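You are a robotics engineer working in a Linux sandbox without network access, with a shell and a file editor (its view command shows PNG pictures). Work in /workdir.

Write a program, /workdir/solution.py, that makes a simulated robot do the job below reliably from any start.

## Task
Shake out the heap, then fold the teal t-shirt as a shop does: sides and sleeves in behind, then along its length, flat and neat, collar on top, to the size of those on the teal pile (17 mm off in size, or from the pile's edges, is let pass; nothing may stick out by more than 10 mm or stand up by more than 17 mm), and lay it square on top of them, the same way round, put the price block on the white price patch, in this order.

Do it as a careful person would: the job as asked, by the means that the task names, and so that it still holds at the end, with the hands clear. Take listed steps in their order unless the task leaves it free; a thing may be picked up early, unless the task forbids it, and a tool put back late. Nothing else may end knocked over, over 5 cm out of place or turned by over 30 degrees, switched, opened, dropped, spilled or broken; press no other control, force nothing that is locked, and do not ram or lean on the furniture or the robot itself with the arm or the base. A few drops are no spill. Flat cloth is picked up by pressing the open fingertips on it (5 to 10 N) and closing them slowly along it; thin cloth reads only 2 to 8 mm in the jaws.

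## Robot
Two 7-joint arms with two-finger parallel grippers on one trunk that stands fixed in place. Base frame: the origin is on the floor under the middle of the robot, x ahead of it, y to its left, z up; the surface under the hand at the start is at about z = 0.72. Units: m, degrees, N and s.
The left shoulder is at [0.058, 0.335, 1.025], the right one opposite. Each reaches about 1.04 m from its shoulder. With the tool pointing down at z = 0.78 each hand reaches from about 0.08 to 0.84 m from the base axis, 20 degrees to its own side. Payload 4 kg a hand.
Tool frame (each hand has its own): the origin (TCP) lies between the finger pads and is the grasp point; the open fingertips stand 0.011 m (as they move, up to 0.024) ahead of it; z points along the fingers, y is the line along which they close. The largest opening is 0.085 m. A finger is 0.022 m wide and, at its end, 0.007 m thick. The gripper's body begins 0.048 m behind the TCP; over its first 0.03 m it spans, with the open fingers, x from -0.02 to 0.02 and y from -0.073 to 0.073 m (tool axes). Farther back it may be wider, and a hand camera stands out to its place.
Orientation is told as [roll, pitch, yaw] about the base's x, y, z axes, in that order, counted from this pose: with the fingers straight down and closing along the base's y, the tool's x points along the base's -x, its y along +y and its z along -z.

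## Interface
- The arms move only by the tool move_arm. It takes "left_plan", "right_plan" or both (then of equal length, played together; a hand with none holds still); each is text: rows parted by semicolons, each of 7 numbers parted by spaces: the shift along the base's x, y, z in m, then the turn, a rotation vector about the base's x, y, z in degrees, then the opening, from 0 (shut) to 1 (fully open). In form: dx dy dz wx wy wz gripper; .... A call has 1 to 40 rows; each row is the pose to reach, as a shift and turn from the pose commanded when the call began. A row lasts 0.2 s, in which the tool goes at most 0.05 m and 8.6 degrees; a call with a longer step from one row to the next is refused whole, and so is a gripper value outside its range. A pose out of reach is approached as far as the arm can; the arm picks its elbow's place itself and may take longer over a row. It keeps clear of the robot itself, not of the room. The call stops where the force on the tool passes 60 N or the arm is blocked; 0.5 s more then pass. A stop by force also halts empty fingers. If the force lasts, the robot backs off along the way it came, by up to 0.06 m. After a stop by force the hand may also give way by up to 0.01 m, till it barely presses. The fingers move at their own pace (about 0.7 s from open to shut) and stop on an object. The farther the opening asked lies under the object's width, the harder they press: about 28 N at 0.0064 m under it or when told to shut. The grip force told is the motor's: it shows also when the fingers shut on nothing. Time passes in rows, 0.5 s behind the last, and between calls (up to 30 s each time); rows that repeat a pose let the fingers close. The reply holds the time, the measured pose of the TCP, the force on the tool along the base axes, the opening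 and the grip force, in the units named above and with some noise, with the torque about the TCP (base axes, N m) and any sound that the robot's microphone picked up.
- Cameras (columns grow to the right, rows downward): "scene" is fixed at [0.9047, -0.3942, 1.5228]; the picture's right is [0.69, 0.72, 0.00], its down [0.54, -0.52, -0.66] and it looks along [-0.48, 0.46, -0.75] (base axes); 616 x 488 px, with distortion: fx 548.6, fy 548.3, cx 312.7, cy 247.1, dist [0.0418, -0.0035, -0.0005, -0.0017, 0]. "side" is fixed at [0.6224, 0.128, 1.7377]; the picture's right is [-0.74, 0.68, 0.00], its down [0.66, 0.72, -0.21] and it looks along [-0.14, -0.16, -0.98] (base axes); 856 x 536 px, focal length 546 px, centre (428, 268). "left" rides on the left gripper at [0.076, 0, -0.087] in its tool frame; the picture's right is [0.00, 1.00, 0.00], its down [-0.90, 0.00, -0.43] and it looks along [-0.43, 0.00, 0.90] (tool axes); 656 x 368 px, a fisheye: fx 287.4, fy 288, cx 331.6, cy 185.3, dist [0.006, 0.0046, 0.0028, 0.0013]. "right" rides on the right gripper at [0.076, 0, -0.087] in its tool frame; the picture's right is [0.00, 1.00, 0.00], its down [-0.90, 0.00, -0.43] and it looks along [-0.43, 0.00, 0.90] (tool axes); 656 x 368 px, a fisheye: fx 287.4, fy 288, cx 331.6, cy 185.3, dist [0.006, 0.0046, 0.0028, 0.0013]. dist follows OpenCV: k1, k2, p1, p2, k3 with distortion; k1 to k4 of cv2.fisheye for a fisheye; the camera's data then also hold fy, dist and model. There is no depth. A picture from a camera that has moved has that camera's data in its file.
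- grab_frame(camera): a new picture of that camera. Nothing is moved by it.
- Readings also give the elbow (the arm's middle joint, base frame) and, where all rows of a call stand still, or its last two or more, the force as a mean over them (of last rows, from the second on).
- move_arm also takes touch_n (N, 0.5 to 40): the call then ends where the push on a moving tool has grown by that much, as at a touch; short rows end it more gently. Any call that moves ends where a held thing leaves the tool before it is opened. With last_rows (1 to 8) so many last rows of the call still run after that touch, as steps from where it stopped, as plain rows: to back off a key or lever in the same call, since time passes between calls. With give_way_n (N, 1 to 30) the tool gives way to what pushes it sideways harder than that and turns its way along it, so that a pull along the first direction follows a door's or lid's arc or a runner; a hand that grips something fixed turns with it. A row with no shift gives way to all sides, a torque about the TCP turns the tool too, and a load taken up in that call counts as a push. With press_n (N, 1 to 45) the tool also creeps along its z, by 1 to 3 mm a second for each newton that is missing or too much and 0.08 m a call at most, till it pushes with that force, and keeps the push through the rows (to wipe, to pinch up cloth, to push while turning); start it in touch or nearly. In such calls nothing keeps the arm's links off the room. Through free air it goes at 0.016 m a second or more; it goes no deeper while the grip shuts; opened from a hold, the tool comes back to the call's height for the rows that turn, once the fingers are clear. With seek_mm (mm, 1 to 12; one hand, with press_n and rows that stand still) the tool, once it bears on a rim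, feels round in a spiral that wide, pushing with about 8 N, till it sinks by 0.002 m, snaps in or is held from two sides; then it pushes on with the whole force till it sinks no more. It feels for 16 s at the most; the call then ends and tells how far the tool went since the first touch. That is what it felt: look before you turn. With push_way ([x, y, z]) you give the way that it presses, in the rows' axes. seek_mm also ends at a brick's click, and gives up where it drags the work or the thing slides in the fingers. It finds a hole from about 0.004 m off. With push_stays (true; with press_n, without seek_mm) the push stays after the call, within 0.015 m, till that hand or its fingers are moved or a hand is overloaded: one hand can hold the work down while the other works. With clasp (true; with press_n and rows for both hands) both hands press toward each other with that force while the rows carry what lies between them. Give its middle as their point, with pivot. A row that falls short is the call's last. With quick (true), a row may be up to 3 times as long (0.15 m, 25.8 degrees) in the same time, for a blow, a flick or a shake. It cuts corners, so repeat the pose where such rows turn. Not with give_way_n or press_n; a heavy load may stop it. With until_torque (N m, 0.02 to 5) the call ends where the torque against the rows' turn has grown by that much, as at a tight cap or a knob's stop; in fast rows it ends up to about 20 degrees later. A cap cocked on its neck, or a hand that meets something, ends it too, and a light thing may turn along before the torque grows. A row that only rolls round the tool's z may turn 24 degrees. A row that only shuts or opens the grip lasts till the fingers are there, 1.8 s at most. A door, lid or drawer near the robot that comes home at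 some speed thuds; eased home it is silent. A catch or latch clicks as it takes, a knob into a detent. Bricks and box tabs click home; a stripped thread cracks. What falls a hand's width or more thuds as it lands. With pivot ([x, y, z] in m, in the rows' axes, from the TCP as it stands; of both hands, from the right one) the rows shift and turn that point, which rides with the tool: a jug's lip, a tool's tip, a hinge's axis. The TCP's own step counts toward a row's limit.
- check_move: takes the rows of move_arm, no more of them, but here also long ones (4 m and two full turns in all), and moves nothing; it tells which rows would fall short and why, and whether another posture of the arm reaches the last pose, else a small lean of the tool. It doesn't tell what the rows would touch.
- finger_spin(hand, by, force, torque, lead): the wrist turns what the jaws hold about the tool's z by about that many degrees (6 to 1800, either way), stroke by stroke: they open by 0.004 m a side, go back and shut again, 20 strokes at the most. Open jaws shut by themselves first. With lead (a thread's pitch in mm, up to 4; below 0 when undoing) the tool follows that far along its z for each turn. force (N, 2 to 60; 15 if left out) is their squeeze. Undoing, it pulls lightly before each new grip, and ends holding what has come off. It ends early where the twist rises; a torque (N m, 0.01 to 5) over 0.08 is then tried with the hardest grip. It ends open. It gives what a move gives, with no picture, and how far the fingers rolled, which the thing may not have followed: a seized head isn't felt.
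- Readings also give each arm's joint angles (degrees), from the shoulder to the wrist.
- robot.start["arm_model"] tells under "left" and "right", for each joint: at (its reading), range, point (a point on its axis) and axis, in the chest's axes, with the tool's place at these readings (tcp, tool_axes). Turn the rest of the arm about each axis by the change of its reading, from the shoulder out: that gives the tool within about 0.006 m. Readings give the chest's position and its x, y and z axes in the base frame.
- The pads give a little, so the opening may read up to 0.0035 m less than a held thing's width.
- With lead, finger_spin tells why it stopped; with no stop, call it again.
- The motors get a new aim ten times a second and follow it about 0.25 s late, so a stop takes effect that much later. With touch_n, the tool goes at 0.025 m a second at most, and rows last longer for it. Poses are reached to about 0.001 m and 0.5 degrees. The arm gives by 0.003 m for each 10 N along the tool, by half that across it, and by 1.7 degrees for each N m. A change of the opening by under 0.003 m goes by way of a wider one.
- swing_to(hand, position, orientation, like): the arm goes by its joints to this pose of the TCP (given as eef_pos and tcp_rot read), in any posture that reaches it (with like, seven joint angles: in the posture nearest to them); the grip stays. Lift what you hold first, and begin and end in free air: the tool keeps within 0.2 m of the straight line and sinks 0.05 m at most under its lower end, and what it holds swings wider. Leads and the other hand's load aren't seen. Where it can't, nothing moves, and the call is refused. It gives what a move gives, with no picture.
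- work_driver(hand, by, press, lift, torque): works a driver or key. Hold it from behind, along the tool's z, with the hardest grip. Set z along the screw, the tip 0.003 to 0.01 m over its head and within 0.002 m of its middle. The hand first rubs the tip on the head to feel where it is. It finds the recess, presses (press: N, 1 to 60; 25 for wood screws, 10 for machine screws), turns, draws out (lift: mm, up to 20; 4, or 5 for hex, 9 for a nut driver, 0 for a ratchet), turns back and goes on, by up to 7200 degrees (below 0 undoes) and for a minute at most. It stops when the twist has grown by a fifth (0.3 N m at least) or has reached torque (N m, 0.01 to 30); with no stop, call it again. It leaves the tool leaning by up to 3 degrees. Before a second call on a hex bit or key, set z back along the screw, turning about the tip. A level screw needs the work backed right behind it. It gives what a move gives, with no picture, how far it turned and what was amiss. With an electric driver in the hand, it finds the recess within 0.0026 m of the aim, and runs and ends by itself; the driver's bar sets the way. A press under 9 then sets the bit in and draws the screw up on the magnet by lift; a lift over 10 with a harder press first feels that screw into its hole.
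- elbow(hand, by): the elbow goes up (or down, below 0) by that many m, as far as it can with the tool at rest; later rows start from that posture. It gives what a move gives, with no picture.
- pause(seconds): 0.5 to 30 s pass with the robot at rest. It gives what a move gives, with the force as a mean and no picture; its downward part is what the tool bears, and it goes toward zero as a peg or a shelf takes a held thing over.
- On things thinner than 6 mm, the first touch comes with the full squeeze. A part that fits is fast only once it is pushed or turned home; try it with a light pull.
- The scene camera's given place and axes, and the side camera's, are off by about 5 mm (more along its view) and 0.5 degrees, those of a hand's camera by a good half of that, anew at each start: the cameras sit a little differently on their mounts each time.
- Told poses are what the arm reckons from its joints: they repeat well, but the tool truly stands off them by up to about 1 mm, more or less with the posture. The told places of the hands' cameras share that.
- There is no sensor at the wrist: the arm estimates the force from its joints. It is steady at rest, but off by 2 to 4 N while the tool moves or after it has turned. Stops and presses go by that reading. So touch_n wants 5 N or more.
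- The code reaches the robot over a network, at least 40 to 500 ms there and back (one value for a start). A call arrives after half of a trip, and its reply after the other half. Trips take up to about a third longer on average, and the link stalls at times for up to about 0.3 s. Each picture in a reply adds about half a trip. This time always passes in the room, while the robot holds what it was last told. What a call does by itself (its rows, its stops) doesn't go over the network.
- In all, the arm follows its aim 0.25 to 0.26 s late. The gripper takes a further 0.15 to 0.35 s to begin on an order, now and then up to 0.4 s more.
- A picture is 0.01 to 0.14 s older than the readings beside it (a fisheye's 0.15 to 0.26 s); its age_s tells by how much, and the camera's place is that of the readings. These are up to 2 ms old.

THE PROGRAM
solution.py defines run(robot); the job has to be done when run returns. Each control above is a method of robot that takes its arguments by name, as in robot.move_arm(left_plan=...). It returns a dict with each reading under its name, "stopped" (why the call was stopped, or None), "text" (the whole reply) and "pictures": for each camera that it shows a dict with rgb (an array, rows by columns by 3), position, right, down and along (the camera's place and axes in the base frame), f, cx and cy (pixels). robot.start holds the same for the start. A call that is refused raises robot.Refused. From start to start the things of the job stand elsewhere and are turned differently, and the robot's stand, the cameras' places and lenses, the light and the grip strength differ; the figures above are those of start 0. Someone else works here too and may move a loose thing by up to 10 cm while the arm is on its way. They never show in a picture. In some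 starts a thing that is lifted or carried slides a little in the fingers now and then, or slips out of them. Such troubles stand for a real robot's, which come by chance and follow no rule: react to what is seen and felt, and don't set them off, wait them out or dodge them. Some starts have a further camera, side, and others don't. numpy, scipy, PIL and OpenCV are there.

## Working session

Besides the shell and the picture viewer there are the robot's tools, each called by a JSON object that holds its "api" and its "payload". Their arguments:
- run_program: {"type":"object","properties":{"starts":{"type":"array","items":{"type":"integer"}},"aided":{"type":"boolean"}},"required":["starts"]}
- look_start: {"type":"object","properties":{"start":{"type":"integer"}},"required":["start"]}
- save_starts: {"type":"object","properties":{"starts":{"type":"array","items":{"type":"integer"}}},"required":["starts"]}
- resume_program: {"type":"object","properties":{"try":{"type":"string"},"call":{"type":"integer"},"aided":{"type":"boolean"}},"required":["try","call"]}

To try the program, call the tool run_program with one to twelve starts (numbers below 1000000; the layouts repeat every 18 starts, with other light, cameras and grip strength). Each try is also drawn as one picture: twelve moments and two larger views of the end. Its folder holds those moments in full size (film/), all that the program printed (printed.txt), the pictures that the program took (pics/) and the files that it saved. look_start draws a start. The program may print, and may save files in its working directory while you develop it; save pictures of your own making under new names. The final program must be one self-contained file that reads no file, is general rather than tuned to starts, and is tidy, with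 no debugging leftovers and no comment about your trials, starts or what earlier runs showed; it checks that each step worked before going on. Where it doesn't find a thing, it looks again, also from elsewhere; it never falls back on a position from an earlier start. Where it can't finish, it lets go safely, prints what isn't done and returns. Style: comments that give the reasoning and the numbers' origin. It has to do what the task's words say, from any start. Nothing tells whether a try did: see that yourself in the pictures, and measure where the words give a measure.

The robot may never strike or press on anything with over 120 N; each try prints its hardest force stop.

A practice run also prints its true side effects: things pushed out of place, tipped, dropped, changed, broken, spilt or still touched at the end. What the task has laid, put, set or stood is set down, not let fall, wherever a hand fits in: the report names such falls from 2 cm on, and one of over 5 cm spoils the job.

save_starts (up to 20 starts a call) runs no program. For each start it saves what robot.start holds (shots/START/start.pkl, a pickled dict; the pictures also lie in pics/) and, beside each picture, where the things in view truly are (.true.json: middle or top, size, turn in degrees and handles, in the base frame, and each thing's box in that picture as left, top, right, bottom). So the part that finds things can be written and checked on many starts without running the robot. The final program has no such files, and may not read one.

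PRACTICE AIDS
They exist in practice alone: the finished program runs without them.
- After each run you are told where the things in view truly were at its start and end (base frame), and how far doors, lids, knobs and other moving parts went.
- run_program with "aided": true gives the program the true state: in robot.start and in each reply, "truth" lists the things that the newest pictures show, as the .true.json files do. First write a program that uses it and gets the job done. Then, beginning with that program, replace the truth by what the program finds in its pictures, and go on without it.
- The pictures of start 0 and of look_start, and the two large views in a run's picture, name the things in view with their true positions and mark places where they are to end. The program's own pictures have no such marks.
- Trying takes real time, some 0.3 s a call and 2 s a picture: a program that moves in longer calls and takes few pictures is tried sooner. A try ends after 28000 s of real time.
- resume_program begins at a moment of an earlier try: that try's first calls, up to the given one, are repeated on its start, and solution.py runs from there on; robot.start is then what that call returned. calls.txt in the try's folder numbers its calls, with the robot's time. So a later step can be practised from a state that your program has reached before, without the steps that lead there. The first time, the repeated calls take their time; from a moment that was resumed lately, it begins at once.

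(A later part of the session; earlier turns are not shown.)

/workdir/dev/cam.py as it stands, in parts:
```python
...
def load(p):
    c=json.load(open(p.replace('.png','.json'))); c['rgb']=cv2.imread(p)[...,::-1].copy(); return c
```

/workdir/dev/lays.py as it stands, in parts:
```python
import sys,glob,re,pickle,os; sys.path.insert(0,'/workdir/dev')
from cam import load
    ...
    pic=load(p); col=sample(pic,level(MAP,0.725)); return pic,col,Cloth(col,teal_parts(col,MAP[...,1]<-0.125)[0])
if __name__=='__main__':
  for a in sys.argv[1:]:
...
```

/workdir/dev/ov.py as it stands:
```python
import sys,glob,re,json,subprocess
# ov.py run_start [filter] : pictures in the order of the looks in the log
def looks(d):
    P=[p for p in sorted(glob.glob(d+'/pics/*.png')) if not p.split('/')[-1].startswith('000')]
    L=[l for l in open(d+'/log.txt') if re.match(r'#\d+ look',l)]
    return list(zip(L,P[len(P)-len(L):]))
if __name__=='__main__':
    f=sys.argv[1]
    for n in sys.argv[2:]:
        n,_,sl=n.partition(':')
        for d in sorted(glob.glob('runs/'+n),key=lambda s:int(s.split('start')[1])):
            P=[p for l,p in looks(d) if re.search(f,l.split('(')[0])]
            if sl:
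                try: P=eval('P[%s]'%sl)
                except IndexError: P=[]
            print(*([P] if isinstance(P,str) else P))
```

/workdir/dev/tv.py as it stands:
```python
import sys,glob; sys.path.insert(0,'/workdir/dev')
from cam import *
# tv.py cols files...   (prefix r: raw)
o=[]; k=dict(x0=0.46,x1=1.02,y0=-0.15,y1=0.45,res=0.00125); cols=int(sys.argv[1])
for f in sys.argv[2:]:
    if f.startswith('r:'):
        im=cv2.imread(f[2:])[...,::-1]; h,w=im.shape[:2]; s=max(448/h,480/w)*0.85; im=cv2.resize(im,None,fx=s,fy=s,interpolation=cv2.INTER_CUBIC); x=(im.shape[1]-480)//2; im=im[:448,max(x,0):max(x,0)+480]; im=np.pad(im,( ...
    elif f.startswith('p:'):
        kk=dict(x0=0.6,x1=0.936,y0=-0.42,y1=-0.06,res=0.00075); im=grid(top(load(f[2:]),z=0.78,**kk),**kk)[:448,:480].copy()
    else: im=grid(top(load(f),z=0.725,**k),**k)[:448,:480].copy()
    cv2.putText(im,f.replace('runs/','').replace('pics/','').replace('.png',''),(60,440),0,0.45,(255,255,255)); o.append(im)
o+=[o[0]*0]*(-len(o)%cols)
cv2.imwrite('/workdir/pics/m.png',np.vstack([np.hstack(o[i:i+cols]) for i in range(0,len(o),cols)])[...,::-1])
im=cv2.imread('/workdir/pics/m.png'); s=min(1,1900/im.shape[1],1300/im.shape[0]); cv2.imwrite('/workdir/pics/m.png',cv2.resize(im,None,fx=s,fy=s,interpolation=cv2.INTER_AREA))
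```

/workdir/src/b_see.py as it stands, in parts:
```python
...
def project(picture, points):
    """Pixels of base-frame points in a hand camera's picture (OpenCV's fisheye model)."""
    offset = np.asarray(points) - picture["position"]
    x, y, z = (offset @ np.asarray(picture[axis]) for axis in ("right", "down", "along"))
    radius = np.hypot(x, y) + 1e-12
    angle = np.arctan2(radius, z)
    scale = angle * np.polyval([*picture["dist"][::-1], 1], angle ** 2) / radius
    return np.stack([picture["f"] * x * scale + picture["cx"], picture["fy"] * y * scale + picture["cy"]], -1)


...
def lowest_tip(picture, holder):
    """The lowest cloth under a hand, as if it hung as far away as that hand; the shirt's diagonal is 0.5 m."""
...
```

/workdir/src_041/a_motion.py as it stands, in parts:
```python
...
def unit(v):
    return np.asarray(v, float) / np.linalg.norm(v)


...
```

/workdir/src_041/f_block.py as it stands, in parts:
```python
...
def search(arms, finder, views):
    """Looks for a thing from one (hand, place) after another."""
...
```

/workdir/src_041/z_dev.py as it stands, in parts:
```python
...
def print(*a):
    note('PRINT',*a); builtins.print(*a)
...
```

{"api": "run_program", "payload": {"starts": [216,217,218,219,220,221,222,229,230,231,232,233], "aided": true}}

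```text
start 216: the program ran to its end; ended at 547 s after 251 calls; force stops 0; side effects: none; picture: runs/043_start216/film.png
truly, at the start (base frame, m): teal t-shirt middle [0.745, 0.146, 0.752], its own corners (two of the hem, then the upper outer ends) [[0.666, 0.141, 0.721], [0.738, 0.151, 0.721], [0.794, 0.048, 0.721], [0.69, 0.223, 0.721]], the middle of its top edge [0.829, 0.124, 0.725], 20% lying open; price block middle [0.563, 0.337, 0.735], turned -105.0 degrees; white price patch top [0.568, -0.25, 0.729], turned -90.0 degrees
truly, at the end (base frame, m): teal t-shirt middle [0.728, 0.133, 0.728], its own corners (two of the hem, then the upper outer ends) [[0.799, 0.051, 0.722], [0.53, -0.031, 0.722], [0.836, -0.061, 0.728], [0.75, 0.405, 0.737]], the middle of its top edge [0.873, 0.197, 0.722], 62% lying open; price block middle [0.563, 0.337, 0.735], turned -105.0 degrees; white price patch top [0.568, -0.25, 0.729], turned -90.0 degrees; bottle of white paint middle [0.837, -0.48, 1.179], turned -99.0 degrees; folded teal t-shirt middle [0.751, -0.254, 0.76], turned -89.0 degrees; folded teal t-shirt middle [0.749, -0.251, 0.739], turned -92.0 degrees; market board middle [0.703, -0.251, 0.724], turned -90.0 degrees

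start 217: the program ran to its end; ended at 548 s after 225 calls; force stops 0; side effects: none; picture: runs/043_start217/film.png
truly, at the start (base frame, m): teal t-shirt middle [0.742, 0.123, 0.755], its own corners (two of the hem, then the upper outer ends) [[0.735, 0.08, 0.721], [0.715, 0.13, 0.722], [0.733, 0.239, 0.721], [0.8, 0.084, 0.721]], the middle of its top edge [0.743, 0.153, 0.777], 18% lying open; price block middle [0.568, 0.35, 0.735], turned -78.0 degrees; white price patch top [0.571, -0.207, 0.729], turned -96.0 degrees; market board middle [0.706, -0.221, 0.724], turned -96.0 degrees; folded teal t-shirt middle [0.753, -0.229, 0.76], turned -95.0 degrees; folded teal t-shirt middle [0.751, -0.231, 0.739], turned -98.0 degrees
truly, at the end (base frame, m): teal t-shirt middle [0.759, 0.118, 0.727], its own corners (two of the hem, then the upper outer ends) [[0.603, 0.311, 0.731], [0.507, 0.013, 0.722], [0.809, -0.08, 0.721], [0.934, 0.234, 0.721]], the middle of its top edge [0.935, 0.108, 0.722], 80% lying open; price block middle [0.568, 0.35, 0.735], turned -78.0 degrees; white price patch top [0.571, -0.207, 0.729], turned -96.0 degrees; folded teal t-shirt middle [0.753, -0.229, 0.76], turned -95.0 degrees; folded teal t-shirt middle [0.751, -0.231, 0.739], turned -98.0 degrees; market board middle [0.706, -0.221, 0.724], turned -96.0 degrees

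start 218: the program ran to its end; ended at 547 s after 268 calls; force stops 0; side effects: none; picture: runs/043_start218/film.png
truly, at the start (base frame, m): teal t-shirt middle [0.742, 0.123, 0.755], its own corners (two of the hem, then the upper outer ends) [[0.735, 0.08, 0.721], [0.715, 0.13, 0.722], [0.733, 0.239, 0.721], [0.8, 0.084, 0.721]], the middle of its top edge [0.743, 0.153, 0.777], 18% lying open; price block middle [0.573, 0.375, 0.735], turned -108.0 degrees; white price patch top [0.582, -0.236, 0.729], turned -85.0 degrees; market board middle [0.717, -0.225, 0.724], turned -85.0 degrees; folded teal t-shirt middle [0.765, -0.224, 0.76], turned -84.0 degrees; folded teal t-shirt middle [0.765, -0.218, 0.739], turned -87.0 degrees
truly, at the end (base frame, m): teal t-shirt middle [0.722, 0.13, 0.727], its own corners (two of the hem, then the upper outer ends) [[0.804, 0.054, 0.722], [0.521, -0.034, 0.722], [0.836, -0.067, 0.725], [0.737, 0.403, 0.734]], the middle of its top edge [0.87, 0.192, 0.722], 64% lying open; price block middle [0.573, 0.375, 0.735], turned -108.0 degrees; white price patch top [0.582, -0.236, 0.729], turned -85.0 degrees; folded teal t-shirt middle [0.765, -0.224, 0.76], turned -84.0 degrees; market board middle [0.717, -0.225, 0.724], turned -85.0 degrees; folded teal t-shirt middle [0.765, -0.218, 0.739], turned -87.0 degrees
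Setback: the right hand holds nothing
Setback: the right hand holds nothing

start 219: the program ran to its end; ended at 541 s after 243 calls; force stops 0; side effects: none; picture: runs/043_start219/film.png
truly, at the start (base frame, m): teal t-shirt middle [0.745, 0.146, 0.752], its own corners (two of the hem, then the upper outer ends) [[0.666, 0.141, 0.721], [0.738, 0.151, 0.721], [0.794, 0.048, 0.721], [0.69, 0.223, 0.721]], the middle of its top edge [0.829, 0.124, 0.725], 20% lying open; price block middle [0.546, 0.348, 0.735], turned -123.0 degrees; white price patch top [0.595, -0.251, 0.729], turned -90.0 degrees
truly, at the end (base frame, m): teal t-shirt middle [0.728, 0.147, 0.727], its own corners (two of the hem, then the upper outer ends) [[0.792, 0.05, 0.729], [0.518, -0.039, 0.722], [0.86, -0.029, 0.728], [0.776, 0.384, 0.744]], the middle of its top edge [0.877, 0.232, 0.722], 66% lying open; price block middle [0.546, 0.348, 0.735], turned -123.0 degrees; white price patch top [0.595, -0.251, 0.729], turned -90.0 degrees; folded teal t-shirt middle [0.778, -0.254, 0.76], turned -89.0 degrees; market board middle [0.73, -0.251, 0.724], turned -90.0 degrees; folded teal t-shirt middle [0.776, -0.25, 0.739], turned -91.0 degrees

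start 220: the program ran to its end; ended at 549 s after 230 calls; force stops 0; side effects: none; picture: runs/043_start220/film.png
truly, at the start (base frame, m): teal t-shirt middle [0.745, 0.146, 0.752], its own corners (two of the hem, then the upper outer ends) [[0.666, 0.141, 0.721], [0.738, 0.151, 0.721], [0.794, 0.048, 0.721], [0.69, 0.223, 0.721]], the middle of its top edge [0.829, 0.124, 0.725], 20% lying open; price block middle [0.578, 0.353, 0.735], turned -88.0 degrees; white price patch top [0.585, -0.243, 0.729], turned -84.0 degrees
truly, at the end (base frame, m): teal t-shirt middle [0.728, 0.155, 0.728], its own corners (two of the hem, then the upper outer ends) [[0.778, 0.006, 0.722], [0.53, -0.027, 0.722], [0.865, 0.023, 0.729], [0.698, 0.308, 0.721]], the middle of its top edge [0.852, 0.284, 0.722], 58% lying open; price block middle [0.578, 0.353, 0.735], turned -88.0 degrees; white price patch top [0.585, -0.243, 0.729], turned -84.0 degrees; folded teal t-shirt middle [0.767, -0.227, 0.76], turned -83.0 degrees; market board middle [0.719, -0.229, 0.724], turned -84.0 degrees; folded teal t-shirt middle [0.767, -0.219, 0.739], turned -85.0 degrees

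start 221: the program ran to its end; ended at 585 s after 277 calls; force stops 0; side effects: none; picture: runs/043_start221/film.png
truly, at the start (base frame, m): teal t-shirt middle [0.742, 0.124, 0.755], its own corners (two of the hem, then the upper outer ends) [[0.735, 0.08, 0.721], [0.715, 0.13, 0.722], [0.732, 0.24, 0.721], [0.8, 0.084, 0.721]], the middle of its top edge [0.743, 0.153, 0.777], 18% lying open; price block middle [0.545, 0.363, 0.735], turned -73.0 degrees; white price patch top [0.568, -0.249, 0.729], turned -89.0 degrees; market board middle [0.703, -0.247, 0.724], turned -89.0 degrees; folded teal t-shirt middle [0.751, -0.249, 0.76], turned -88.0 degrees; folded teal t-shirt middle [0.75, -0.245, 0.739], turned -90.0 degrees
truly, at the end (base frame, m): teal t-shirt middle [0.753, 0.07, 0.752], its own corners (two of the hem, then the upper outer ends) [[0.902, 0.08, 0.746], [0.708, 0.083, 0.771], [0.707, 0.01, 0.721], [0.658, 0.052, 0.722]], the middle of its top edge [0.736, 0.123, 0.721], 20% lying open; price block middle [0.545, 0.363, 0.735], turned -73.0 degrees; white price patch top [0.568, -0.249, 0.729], turned -89.0 degrees; folded teal t-shirt middle [0.751, -0.249, 0.76], turned -88.0 degrees; folded teal t-shirt middle [0.75, -0.245, 0.739], turned -90.0 degrees; market board middle [0.703, -0.247, 0.724], turned -89.0 degrees
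Setback: the right hand holds nothing
Setback: a move was stopped in row 8 (right hand): the held thing left the tool; the commanded pose is now the measured one

start 222: the program ran to its end; ended at 545 s after 238 calls; force stops 0; side effects: none; picture: runs/043_start222/film.png
truly, at the start (base frame, m): teal t-shirt middle [0.742, 0.15, 0.755], its own corners (two of the hem, then the upper outer ends) [[0.749, 0.193, 0.721], [0.769, 0.143, 0.722], [0.752, 0.034, 0.721], [0.684, 0.189, 0.721]], the middle of its top edge [0.741, 0.12, 0.777], 18% lying open; price block middle [0.571, 0.395, 0.735], turned -76.0 degrees; white price patch top [0.586, -0.215, 0.729], turned -97.0 degrees; market board middle [0.72, -0.231, 0.724], turned -97.0 degrees; folded teal t-shirt middle [0.767, -0.239, 0.76], turned -95.0 degrees
truly, at the end (base frame, m): teal t-shirt middle [0.758, 0.129, 0.727], its own corners (two of the hem, then the upper outer ends) [[0.849, 0.119, 0.73], [0.741, 0.378, 0.739], [0.997, 0.142, 0.728], [0.537, -0.037, 0.723]], the middle of its top edge [0.801, -0.033, 0.722], 69% lying open; price block middle [0.571, 0.395, 0.735], turned -76.0 degrees; white price patch top [0.586, -0.215, 0.729], turned -97.0 degrees; folded teal t-shirt middle [0.767, -0.239, 0.76], turned -95.0 degrees; market board middle [0.72, -0.231, 0.724], turned -97.0 degrees; folded teal t-shirt middle [0.765, -0.241, 0.739], turned -98.0 degrees

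start 229: the program ran to its end; ended at 550 s after 237 calls; force stops 0; side effects: none; picture: runs/043_start229/film.png
truly, at the start (base frame, m): teal t-shirt middle [0.739, 0.127, 0.752], its own corners (two of the hem, then the upper outer ends) [[0.818, 0.132, 0.721], [0.746, 0.123, 0.721], [0.69, 0.226, 0.721], [0.794, 0.051, 0.721]], the middle of its top edge [0.655, 0.15, 0.725], 20% lying open; price block middle [0.543, 0.35, 0.735], turned -68.0 degrees; white price patch top [0.581, -0.253, 0.729], turned -88.0 degrees; market board middle [0.716, -0.249, 0.724], turned -88.0 degrees; folded teal t-shirt middle [0.764, -0.25, 0.76], turned -87.0 degrees; folded teal t-shirt middle [0.764, -0.246, 0.739], turned -90.0 degrees
truly, at the end (base frame, m): teal t-shirt middle [0.717, 0.136, 0.728], its own corners (two of the hem, then the upper outer ends) [[0.818, 0.038, 0.722], [0.525, -0.036, 0.723], [0.817, -0.048, 0.721], [0.763, 0.398, 0.727]], the middle of its top edge [0.845, 0.213, 0.722], 58% lying open; price block middle [0.543, 0.35, 0.735], turned -68.0 degrees; white price patch top [0.581, -0.253, 0.729], turned -88.0 degrees; folded teal t-shirt middle [0.764, -0.25, 0.76], turned -87.0 degrees; market board middle [0.716, -0.249, 0.724], turned -88.0 degrees; folded teal t-shirt middle [0.764, -0.246, 0.739], turned -90.0 degrees
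Setback: the right hand holds nothing

start 230: the program ran to its end; ended at 553 s after 228 calls; force stops 0; side effects: none; picture: runs/043_start230/film.png
truly, at the start (base frame, m): teal t-shirt middle [0.742, 0.123, 0.755], its own corners (two of the hem, then the upper outer ends) [[0.735, 0.08, 0.721], [0.715, 0.13, 0.722], [0.733, 0.239, 0.721], [0.8, 0.084, 0.721]], the middle of its top edge [0.743, 0.153, 0.777], 18% lying open; price block middle [0.532, 0.344, 0.735], turned -81.0 degrees; white price patch top [0.599, -0.257, 0.729], turned -89.0 degrees; market board middle [0.734, -0.256, 0.724], turned -89.0 degrees; folded teal t-shirt middle [0.781, -0.258, 0.76], turned -88.0 degrees; folded teal t-shirt middle [0.78, -0.254, 0.739], turned -91.0 degrees
truly, at the end (base frame, m): teal t-shirt middle [0.732, 0.138, 0.727], its own corners (two of the hem, then the upper outer ends) [[0.803, 0.054, 0.721], [0.515, -0.03, 0.728], [0.858, -0.052, 0.724], [0.751, 0.404, 0.734]], the middle of its top edge [0.877, 0.209, 0.722], 63% lying open; price block middle [0.532, 0.344, 0.735], turned -81.0 degrees; white price patch top [0.599, -0.257, 0.729], turned -89.0 degrees; folded teal t-shirt middle [0.781, -0.258, 0.76], turned -88.0 degrees; market board middle [0.734, -0.256, 0.724], turned -89.0 degrees; folded teal t-shirt middle [0.78, -0.254, 0.739], turned -91.0 degrees
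Setback: the left hand holds nothing
Setback: a move was stopped in row 20 (left hand): the held thing left the tool; the commanded pose is now the measured one

start 231: the program ran to its end; ended at 556 s after 256 calls; force stops 0; side effects: none; picture: runs/043_start231/film.png
truly, at the start (base frame, m): teal t-shirt middle [0.745, 0.146, 0.752], its own corners (two of the hem, then the upper outer ends) [[0.666, 0.141, 0.721], [0.738, 0.151, 0.721], [0.794, 0.048, 0.721], [0.69, 0.223, 0.721]], the middle of its top edge [0.829, 0.124, 0.725], 20% lying open; price block middle [0.536, 0.353, 0.735], turned -104.0 degrees; white price patch top [0.589, -0.234, 0.729], turned -92.0 degrees; market board middle [0.724, -0.239, 0.724], turned -92.0 degrees
truly, at the end (base frame, m): teal t-shirt middle [0.743, 0.135, 0.726], its own corners (two of the hem, then the upper outer ends) [[0.77, 0.407, 0.736], [0.846, 0.127, 0.738], [0.525, -0.043, 0.727], [0.974, 0.153, 0.726]], the middle of its top edge [0.781, -0.025, 0.722], 67% lying open; price block middle [0.536, 0.353, 0.735], turned -104.0 degrees; white price patch top [0.589, -0.234, 0.729], turned -92.0 degrees; folded teal t-shirt middle [0.772, -0.243, 0.76], turned -91.0 degrees; market board middle [0.724, -0.239, 0.724], turned -92.0 degrees; folded teal t-shirt middle [0.77, -0.241, 0.739], turned -93.0 degrees

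start 232: the program ran to its end; ended at 567 s after 230 calls; force stops 0; side effects: none; picture: runs/043_start232/film.png
truly, at the start (base frame, m): teal t-shirt middle [0.742, 0.123, 0.755], its own corners (two of the hem, then the upper outer ends) [[0.735, 0.08, 0.721], [0.715, 0.13, 0.722], [0.733, 0.239, 0.721], [0.8, 0.084, 0.721]], the middle of its top edge [0.743, 0.153, 0.777], 18% lying open; price block middle [0.558, 0.383, 0.735], turned -85.0 degrees; white price patch top [0.589, -0.218, 0.729], turned -93.0 degrees; market board middle [0.724, -0.226, 0.724], turned -93.0 degrees
truly, at the end (base frame, m): teal t-shirt middle [0.756, 0.127, 0.727], its own corners (two of the hem, then the upper outer ends) [[0.728, 0.37, 0.726], [0.856, 0.099, 0.724], [0.536, -0.03, 0.721], [0.985, 0.151, 0.724]], the middle of its top edge [0.798, -0.026, 0.722], 64% lying open; price block middle [0.558, 0.383, 0.735], turned -85.0 degrees; white price patch top [0.589, -0.218, 0.729], turned -93.0 degrees; bottle of white paint middle [0.837, -0.48, 1.179], turned -99.0 degrees; folded teal t-shirt middle [0.771, -0.232, 0.76], turned -92.0 degrees; market board middle [0.724, -0.226, 0.724], turned -93.0 degrees; folded teal t-shirt middle [0.77, -0.231, 0.739], turned -95.0 degrees; bottle cap middle [0.837, -0.48, 1.256], turned -99.0 degrees

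start 233: the program ran to its end; ended at 564 s after 220 calls; force stops 0; side effects: none; picture: runs/043_start233/film.png
truly, at the start (base frame, m): teal t-shirt middle [0.742, 0.15, 0.755], its own corners (two of the hem, then the upper outer ends) [[0.749, 0.193, 0.721], [0.769, 0.143, 0.722], [0.752, 0.034, 0.721], [0.684, 0.189, 0.721]], the middle of its top edge [0.741, 0.12, 0.777], 18% lying open; price block middle [0.561, 0.35, 0.735], turned -90.0 degrees; white price patch top [0.57, -0.239, 0.729], turned -91.0 degrees; market board middle [0.705, -0.241, 0.724], turned -91.0 degrees; folded teal t-shirt middle [0.753, -0.245, 0.76], turned -90.0 degrees; folded teal t-shirt middle [0.752, -0.242, 0.739], turned -92.0 degrees
truly, at the end (base frame, m): teal t-shirt middle [0.729, 0.099, 0.725], its own corners (two of the hem, then the upper outer ends) [[0.506, 0.26, 0.731], [0.503, -0.051, 0.734], [0.788, 0.004, 0.721], [0.785, 0.267, 0.722]], the middle of its top edge [0.926, 0.101, 0.722], 89% lying open; price block middle [0.561, 0.35, 0.735], turned -90.0 degrees; white price patch top [0.57, -0.239, 0.729], turned -91.0 degrees; folded teal t-shirt middle [0.753, -0.245, 0.76], turned -90.0 degrees; folded teal t-shirt middle [0.752, -0.242, 0.739], turned -92.0 degrees; market board middle [0.705, -0.241, 0.724], turned -91.0 degrees
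```

```bash
cd /workdir; cat > dev/seq.py <<'E'
import sys,glob,re
R=[]
for d in sorted(glob.glob('runs/'+sys.argv[1]+'_*')):
    s=''; v=''
    for l in open(d+'/log.txt',errors='ignore'):
        w=l.replace('[',' ').replace(']',' ').split()
        if not w: continue
        if w[0]=='variant': v=w[1]
        if w[0]=='cloth': s+=' | A%d'%(int(w[1])/1000)
        if w[0]=='fit': s+=' %s°%s%s'%(w[3],w[4][1:] if w[4][0]=='0' else '1','F' if w[5]=='True' else '')
        if w[0]=='sleeve': s+=' slv'
        if w[0]=='span': s+=' s%d'%(float(w[1])*1000)
        if w[0]=='FORCE': s+=' OPEN\n      '
        if w[0]=='first': s+=' OPEN'
        if w[0]=='PRINT': s+=' !'+' '.join(w[2:])[:50]
    R.append((v,d[5:],s))
for r in sorted(R): print(*r)
E
python3 dev/seq.py 043
```

```text
0.025 043_start216  | A30 60°.55 s462 | A108 54°.49 s499 | A86 -73°1 slv s480 | A99 17°.96 slv s489 | A95 18°1F | A134 OPEN
       s468 | A99 -71°.97F slv s485 | A92 14°.96F | A129 OPEN
       s476 | A99 -68°.99 slv s459 | A92 14°.93F | A129 OPEN
       s462 | A99 -71°1F slv s480 | A90
0.025 043_start218  | A26 50°.54 s476 | A79 21°.8 slv s484 | A94 19°1F | A127 OPEN
       s452 | A90 -70°.96F slv s486 !the right hand holds nothing | A36 -45°.55 s479 | A90 15°1F | A128 OPEN
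       s448 | A89 -73°1F slv s474 !the right hand holds nothing | A25 159°.39 s485 | A92
0.025 043_start221  | A26 -117°.49 s463 | A92 18°.9 slv s476 | A101 26°1F | A130 OPEN
       s457 | A91 -73°1F slv s437 | A73 -74°.62 s503 | A94 -64°.93F slv s471 !the right hand holds nothing | A32 -97°.54 s435 | A105 -120°.41 s485 | A82 -72°.94F slv s465 | A86 13°1F | A130 OPEN
       s442 !a move was stopped in row 8 (right hand): the held | A29
0.025 043_start222  | A25 80°.48 s472 | A85 17°.99 slv s478 | A94 20°.94F | A130 OPEN
       s453 | A97 -71°.93F slv s478 | A90 13°1F | A130 OPEN
       s483 | A116 -67°1 slv s453 | A88 15°.93F | A129 OPEN
       s460 | A91 -71°1F slv s489 | A90 16°1F | A136 OPEN
       s467 | A100
0.025 043_start230  | A25 44°.52 s467 | A93 21°1 slv s472 | A95 21°1F !the left hand holds nothing | A31 -98°.44 s443 | A71 3°.61 s497 | A98 -66°1 slv s481 | A74 18°.9 slv s479 | A92 20°1F !a move was stopped in row 20 (left hand): the held | A34 -90°.61 s425 | A76 134°.51 s488 | A95 -68°1F slv s476 | A88
0.025 043_start231  | A30 60°.55 s469 | A113 -120°.44 s504 | A88 -73°.93 slv s468 | A112 60°.38 s497 | A87 -71°1 slv s489 | A54 -15°.51 s504 | A93 -70°.92 slv s486 | A89 11°.7 slv s492 | A100 20°.93F | A137 OPEN
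       s464 | A94 -66°.86F slv s488 | A64 153°.68 s507 | A97
0.025 043_start232  | A26 45°.54 s479 | A83 18°1 slv s475 | A92 21°1F | A128 OPEN
       s444 | A89 -71°.96F slv s465 | A108 -114°.44 s491 | A81 -70°.97F slv s487 | A101 20°1F | A129 OPEN
       s474 | A93 -69°1 slv s456 | A88 16°.96F | A133 OPEN
       s453 | A91
0.025 043_start233  | A25 80°.46 s455 | A81 22°.82 slv s492 | A94 20°1F | A130 OPEN
       s471 | A101 -63°.92 slv s463 | A99 16°.97F | A130 OPEN
       s436 | A83 -77°1F slv s473 | A71 17°.49 slv s502 | A98 20°1 slv s478 | A83 18°.94F | A132
0.04 043_start219  | A29 60°.56 s463 | A107 -109°.48 s504 | A87 -72°.66 slv s480 | A92 20°1 slv s478 | A88 22°1F | A125 OPEN
       s468 | A100 -69°1F slv s474 | A86 15°1F | A129 OPEN
       s443 | A91 -43°.37 s502 | A103 -69°1 slv s475 | A76 23°.82 slv s485 | A94
0.055 043_start217  | A26 44°.49 s467 | A95 21°.94 slv s473 | A88 23°.99F | A120 -5°.93F s474 | A93 -71°1F slv s476 | A84 20°.97F | A119 -5°.83F s476 | A86 25°.82F | A118 -7°.9F s471 | A91 -70°1F slv s469 | A86 21°.97F | A118 -5°.86F s475 | A85 26°.89F | A117
0.055 043_start220  | A30 -117°.51 s473 | A101 13°.96 slv s475 | A81 17°.8F | A100 -5°.62 s462 | A94 -72°.97 slv s478 | A79 22°.83 slv s487 | A94 22°.99F | A134 OPEN
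       s456 | A87 -75°.86F slv s484 | A87 18°1F | A133 OPEN
       s484 | A96 -68°.8 slv s460 | A85
0.055 043_start229  | A27 -148°.54 s479 | A101 14°1 slv s473 | A77 19°1F | A92 102°.39 s492 | A88 21°1F | A129 OPEN
       s449 | A85 -73°1F slv s477 !the right hand holds nothing | A32 101°.49 s493 | A89 10°1F | A130 OPEN
       s451 | A88 -66°1F slv s468 | A81
```

```bash
cd /workdir; python3 - <<'E' > /tmp/l.txt
import sys,glob; sys.path.insert(0,'dev')
from ov import looks
for s in (216,218,219,222,232,217,220):
    d='runs/043_start%d'%s; T=open(d+'/log.txt').read(); L=[(l,p) for l,p in looks(d) if 'see_shirt' in l]; n=0
    for i,(l,p) in enumerate(L):
        if 'spread_by_shoulders' in T[:T.index(l)].split('\n')[-4] or 'spread_by_shoulders' in ''.join(T[:T.index(l)].split('\n')[-6:]):
            n+=1
            if n<=(2 if s not in (217,220) else 1): print(L[i-1][1],p)
E
wc -w /tmp/l.txt; python3 dev/tv.py 6 $(cat /tmp/l.txt); for s in 218 221 229 230; do echo $s; grep -a -B3 "PRINT" runs/043_start$s/log.txt | sed 's/@.*//; s/persist.cycle.shake_out.//' | cut -c1-220; done
```

```text
24 /tmp/l.txt
218
span 0.48645259178793243
#126 move_ spread_by_tips/lay_diagonal real 1790 t 259.0  | l [0.877, 0.319, 1.126] w3.2 g26 F[-6, 4, 0] | r [0.672, -0.099, 1.126] w0.0 g21 F[0, -1, 0] 
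#127 move_ spread_by_tips/lay_diagonal/shake real 1816 t 261.8  | l [0.877, 0.318, 1.127] w3.2 g25 F[-6, 5, -2] | r [0.672, -0.099, 1.126] w0.0 g20 F[0, 0, 0] 
PRINT Setback: the right hand holds nothing
--
span 0.47479116916404496
#225 move_ spread_by_tips/lay_diagonal real 3559 t 469.1  | l [0.872, 0.309, 1.124] w3.2 g26 F[-4, 3, -2] | r [0.671, -0.098, 1.126] w0.0 g20 F[0, 0, 0] 
#226 move_ spread_by_tips/lay_diagonal/shake real 3607 t 472.4  | l [0.871, 0.308, 1.124] w3.2 g26 F[-5, 3, 0] | r [0.671, -0.099, 1.126] w0.0 g20 F[0, 1, 1] 
PRINT Setback: the right hand holds nothing
221
span 0.47139182633937404
#168 move_ spread_by_tips/lay_diagonal real 2849 t 345.0  | l [0.87, 0.306, 1.125] w3.6 g11 F[4, 4, 0] | r [0.672, -0.099, 1.125] w0.0 g21 F[2, 1, -1] 
#169 move_ spread_by_tips/lay_diagonal/shake real 2871 t 347.6  | l [0.869, 0.306, 1.125] w3.6 g11 F[6, 4, 0] | r [0.671, -0.098, 1.126] w0.0 g21 F[0, 2, 1] 
PRINT Setback: the right hand holds nothing
--
left_joint angles: [6.9, 60.1, 0.0, 37.7, -2.5, 22.6, 2.9]
left_elbow: [0.4227, 0.2919, 1.2351]
right_eef_pos: [0
PRINT Setback: a move was stopped in row 8 (right hand): the held thing left the tool; the commanded pose is now the measured one
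229
span 0.4775484107190114
#155 move_ spread_by_tips/lay_diagonal real 2640 t 350.9  | l [0.873, 0.31, 1.125] w2.7 g39 F[2, 4, 4] | r [0.671, -0.099, 1.126] w0.0 g28 F[1, 0, 2] 
#156 move_ spread_by_tips/lay_diagonal/shake real 2667 t 353.6  | l [0.872, 0.311, 1.125] w2.7 g38 F[3, 3, 4] | r [0.671, -0.099, 1.126] w0.0 g28 F[0, 0, 2] 
PRINT Setback: the right hand holds nothing
230
cloth 95717 0.41
fit [0.508 0.075] 21 1.0 True
#60 move_ spread_by_shoulders/pinch real 1034 t 144.1  | l [0.796, 0.319, 0.758] w0.0 g16 F[-2, 0, -1] | r [0.878, 0.081, 0.756] w4.2 g4 F[2, -3, 1] 
PRINT Setback: the left hand holds nothing
--
left_joint angles: [5.7, 58.0, 3.3, 77.2, 19.3, 17.0, -33.5]
left_elbow: [0.4159, 0.3, 1.248]
right_eef_pos: [0.86
PRINT Setback: a move was stopped in row 20 (left hand): the held thing left the tool; the commanded pose is now the measured one
```

View /workdir/pics/m.png

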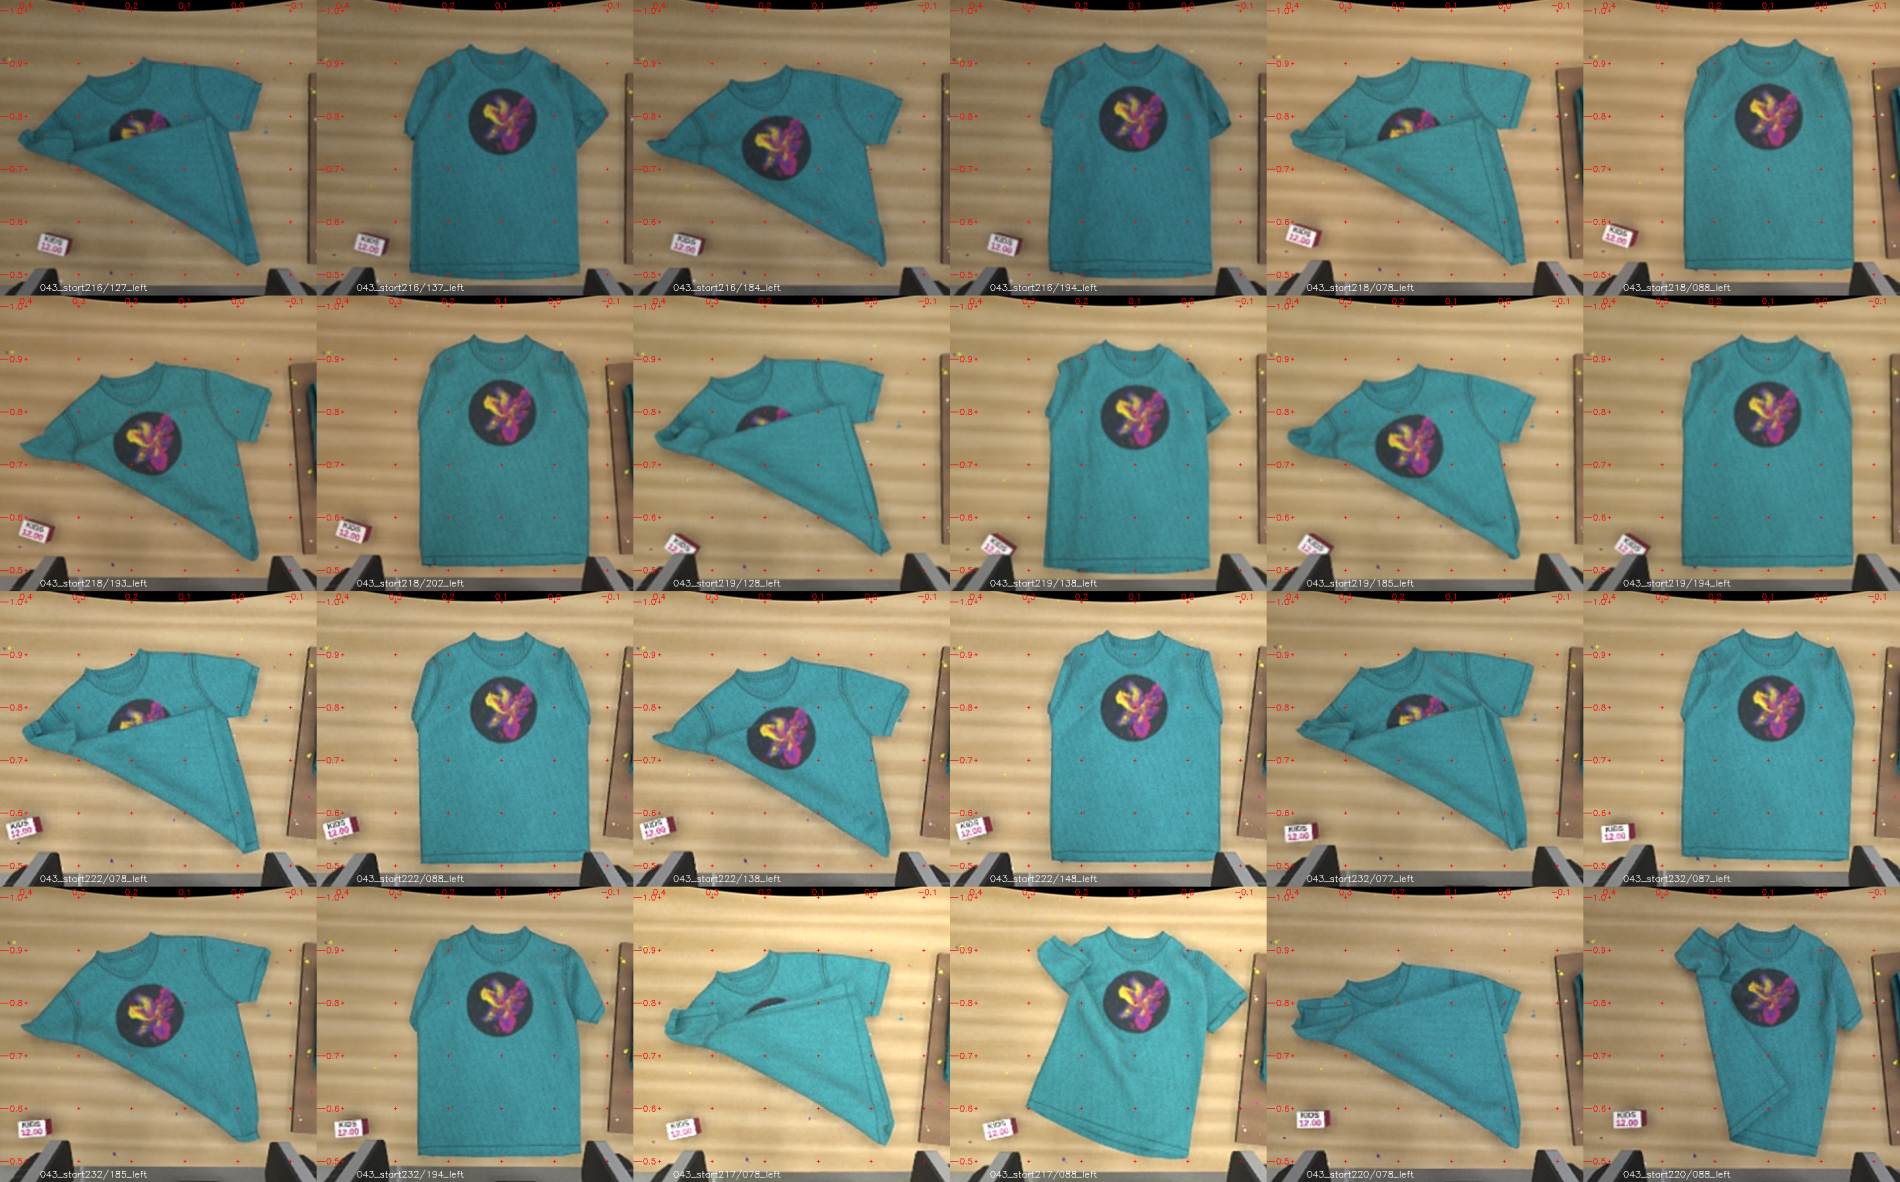

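```bash
cd /workdir; python3 - <<'E'
import glob,re,sys; sys.path.insert(0,'dev')
from ov import looks
G=[];B=[];P=[]
for d in sorted(glob.glob('runs/04[123]_*')+glob.glob('runs/038_*')):
    L=open(d+'/log.txt',errors='ignore').read().split('\n'); lk=dict((l.strip(),p) for l,p in looks(d))
    for i,l in enumerate(L):
        if l.startswith('span'):
            w=re.findall(r' w([\d.]+) g(\d+)',L[i-1]); w2=re.findall(r' w([\d.]+) g(\d+)',L[i+1])
            bad=any('right hand holds nothing' in x or '(right hand): the held' in x for x in L[i:i+5])
            (B if bad else G).append((float(w[1][0]),int(w[1][1]),float(w2[1][0]) if len(w2)>1 else -1,l[5:10],d[5:]))
            if bad: P.append([lk[x.strip()] for x in L[:i] if x.strip() in lk][-1])
print(len(G),len(B)); print(*B,sep='\n'); print(sorted((g[0],g[1],g[2]) for g in G)[::4]); open('/tmp/l.txt','w').write(' '.join('r:'+p for p in P))
E
python3 dev/tv.py 4 $(cat /tmp/l.txt)
```

```text
239 7
(72.9, 0, 0.0, '0.480', '041_start41')
(72.1, 0, 0.0, '0.496', '041_start44')
(72.4, 0, 0.0, '0.486', '043_start218')
(72.4, 0, 0.0, '0.474', '043_start218')
(72.4, 0, 0.0, '0.471', '043_start221')
(1.5, 28, 0.8, '0.442', '043_start221')
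(72.7, 0, 0.0, '0.477', '043_start229')
[(1.1, 32, 1.1), (1.5, 37, 1.5), (1.6, 30, 1.6), (1.7, 43, 1.7), (1.9, 21, 1.9), (1.9, 42, 1.9), (2.0, 24, 2.0), (2.0, 26, 2.0), (2.0, 36, 2.0), (2.0, 39, 2.0), (2.1, 38, 2.1), (2.2, 25, 2.2), (2.3, 21, 2.3), (2.3, 24, 2.3), (2.3, 26, 2.3), (2.3, 30, 2.3), (2.3, 30, 2.3), (2.3, 40, 2.3), (2.3, 42, 2.1), (2.3, 42, 2.3), (2.4, 6, 2.4), (2.4, 20, 2.4), (2.4, 29, 2.4), (2.4, 32, 2.4), (2.4, 34, 2.4), (2.4, 38, 2.4), (2.4, 40, 2.4), (2.4, 41, 2.4), (2.4, 42, 2.4), (2.4, 45, 2.4), (2.5, 22, 2.5), (2.5, 25, 2.5), (2.5, 31, 2.5), (2.5, 36, 2.5), (2.5, 39, 2.5), (2.6, 20, 2.6), (2.7, 7, 2.7), (2.7, 13, 2.7), (2.7, 21, 2.7), (2.7, 37, 2.7), (2.7, 40, 2.7), (2.8, 7, 2.8), (2.8, 14, 2.8), (2.9, 5, 2.9), (2.9, 15, 2.9), (2.9, 28, 2.9), (3.1, 6, 3.1), (3.1, 20, 3.1), (3.2, 6, 3.2), (3.2, 10, 3.2), (3.2, 20, 3.2), (3.2, 38, 3.2), (3.4, 5, 3.4), (3.5, 34, 3.5), (3.6, 28, 3.6), (3.9, 42, 3.9), (4.1, 4, 4.1), (4.1, 8, 4.1), (4.3, 7, 4.3), (4.4, 9, 4.4)]
```

View /workdir/pics/m.png

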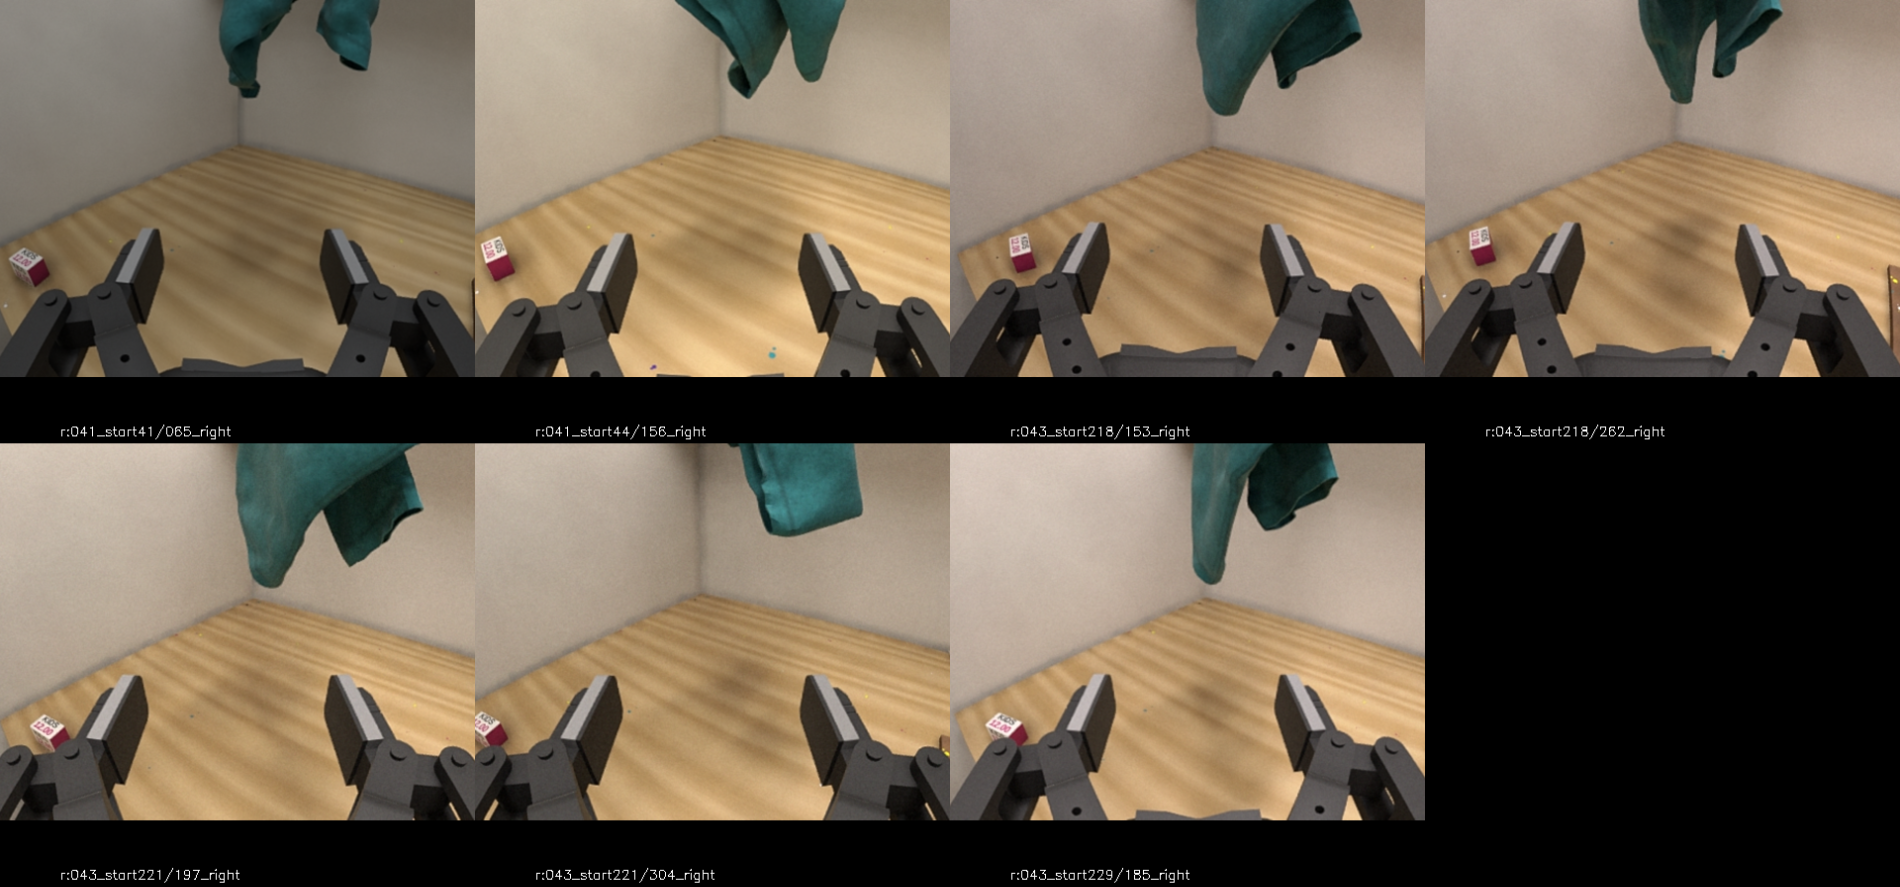

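```bash
cd /workdir; cat > dev/tips.py <<'E'
import glob,re,sys,pickle; sys.path.insert(0,'/workdir/dev')
from lays import *
C=[]
for d in sorted(glob.glob('runs/04[1-9]_*')+glob.glob('runs/038_*')):
    L=open(d+'/log.txt',errors='ignore').read().split('\n'); lk=dict((l.strip(),p) for l,p in looks(d))
    for i,l in enumerate(L):
        if l.startswith('tip'):
            w=re.findall(r' w([\d.]+) g(\d+)',L[i+1]); top=eval(re.search(r'\| l (\[.*?\])',L[i+1])[1])
            C.append(dict(P=[lk[x.strip()] for x in L[:i] if x.strip() in lk][-3:],tip=np.array(l[4:].strip('[] ').split(),float),w=float(w[1][0]),top=np.array(top)))
if __name__=='__main__':
    print(len(C),sum(c['w']<0.5 for c in C)); o=[]
    for c in C:
        if c['w']<0.5:
            pics=[load(p) for p in c['P']]; t0=lowest_tip(pics[2],c['top']); print(c['P'][2][5:],c['tip'],'slide',round((c['tip']-t0)@unit(t0-pics[2]['position']),3))
            ims=[]
            for p in pics:
                im=p['rgb'][...,::-1].copy(); u=project(p,c['tip']).round().astype(int); cv2.circle(im,tuple(u.tolist()),4,(0,0,255),1); x=np.clip(u[0]-100,0,456); ims.append(im[:200,x:x+200])
            im=np.hstack(ims); cv2.putText(im,c['P'][2][5:],(2,195),0,0.45,(255,255,255)); o.append(im)
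    o=o[:18]; o+=[o[0]*0]*(-len(o)%3)
    cv2.imwrite('/workdir/pics/m.png',np.vstack([np.hstack(o[i:i+3]) for i in range(0,len(o),3)]))
E
python3 dev/tips.py
```

```text
267 27
038_start27/pics/132_right.png [0.765 0.064 0.916] slide -0.023
038_start36/pics/300_right.png [0.804 0.093 0.932] slide 0.035
038_start39/pics/094_right.png [0.697 0.064 0.953] slide -0.075
038_start39/pics/106_right.png [0.873 0.147 0.935] slide 0.118
041_start41/pics/039_right.png [0.632 0.082 0.95 ] slide -0.12
041_start41/pics/052_right.png [0.633 0.08  0.95 ] slide -0.12
041_start41/pics/065_right.png [0.633 0.081 0.95 ] slide -0.119
041_start41/pics/245_right.png [0.84  0.193 0.904] slide 0.118
041_start41/pics/256_right.png [0.839 0.195 0.9  ] slide 0.118
041_start44/pics/068_right.png [0.666 0.088 0.915] slide -0.089
041_start44/pics/132_right.png [0.658 0.051 0.929] slide -0.113
041_start44/pics/144_right.png [0.656 0.05  0.928] slide -0.115
041_start44/pics/156_right.png [0.658 0.052 0.93 ] slide -0.113
043_start218/pics/129_right.png [0.628 0.1   0.943] slide -0.119
043_start218/pics/141_right.png [0.628 0.101 0.945] slide -0.119
043_start218/pics/153_right.png [0.627 0.101 0.943] slide -0.12
043_start218/pics/239_right.png [0.654 0.112 0.942] slide -0.089
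043_start218/pics/251_right.png [0.646 0.105 0.943] slide -0.099
043_start218/pics/262_right.png [0.661 0.082 0.948] slide -0.094
043_start218/pics/291_right.png [0.621 0.127 0.935] slide -0.121
043_start221/pics/174_right.png [0.633 0.099 0.965] slide -0.12
043_start221/pics/186_right.png [0.632 0.095 0.961] slide -0.12
043_start221/pics/197_right.png [0.633 0.092 0.959] slide -0.119
043_start229/pics/161_right.png [0.634 0.085 0.964] slide -0.121
043_start229/pics/173_right.png [0.63  0.093 0.943] slide -0.121
043_start229/pics/185_right.png [0.632 0.094 0.952] slide -0.12
043_start233/pics/186_right.png [0.776 0.177 0.924] slide 0.054
```

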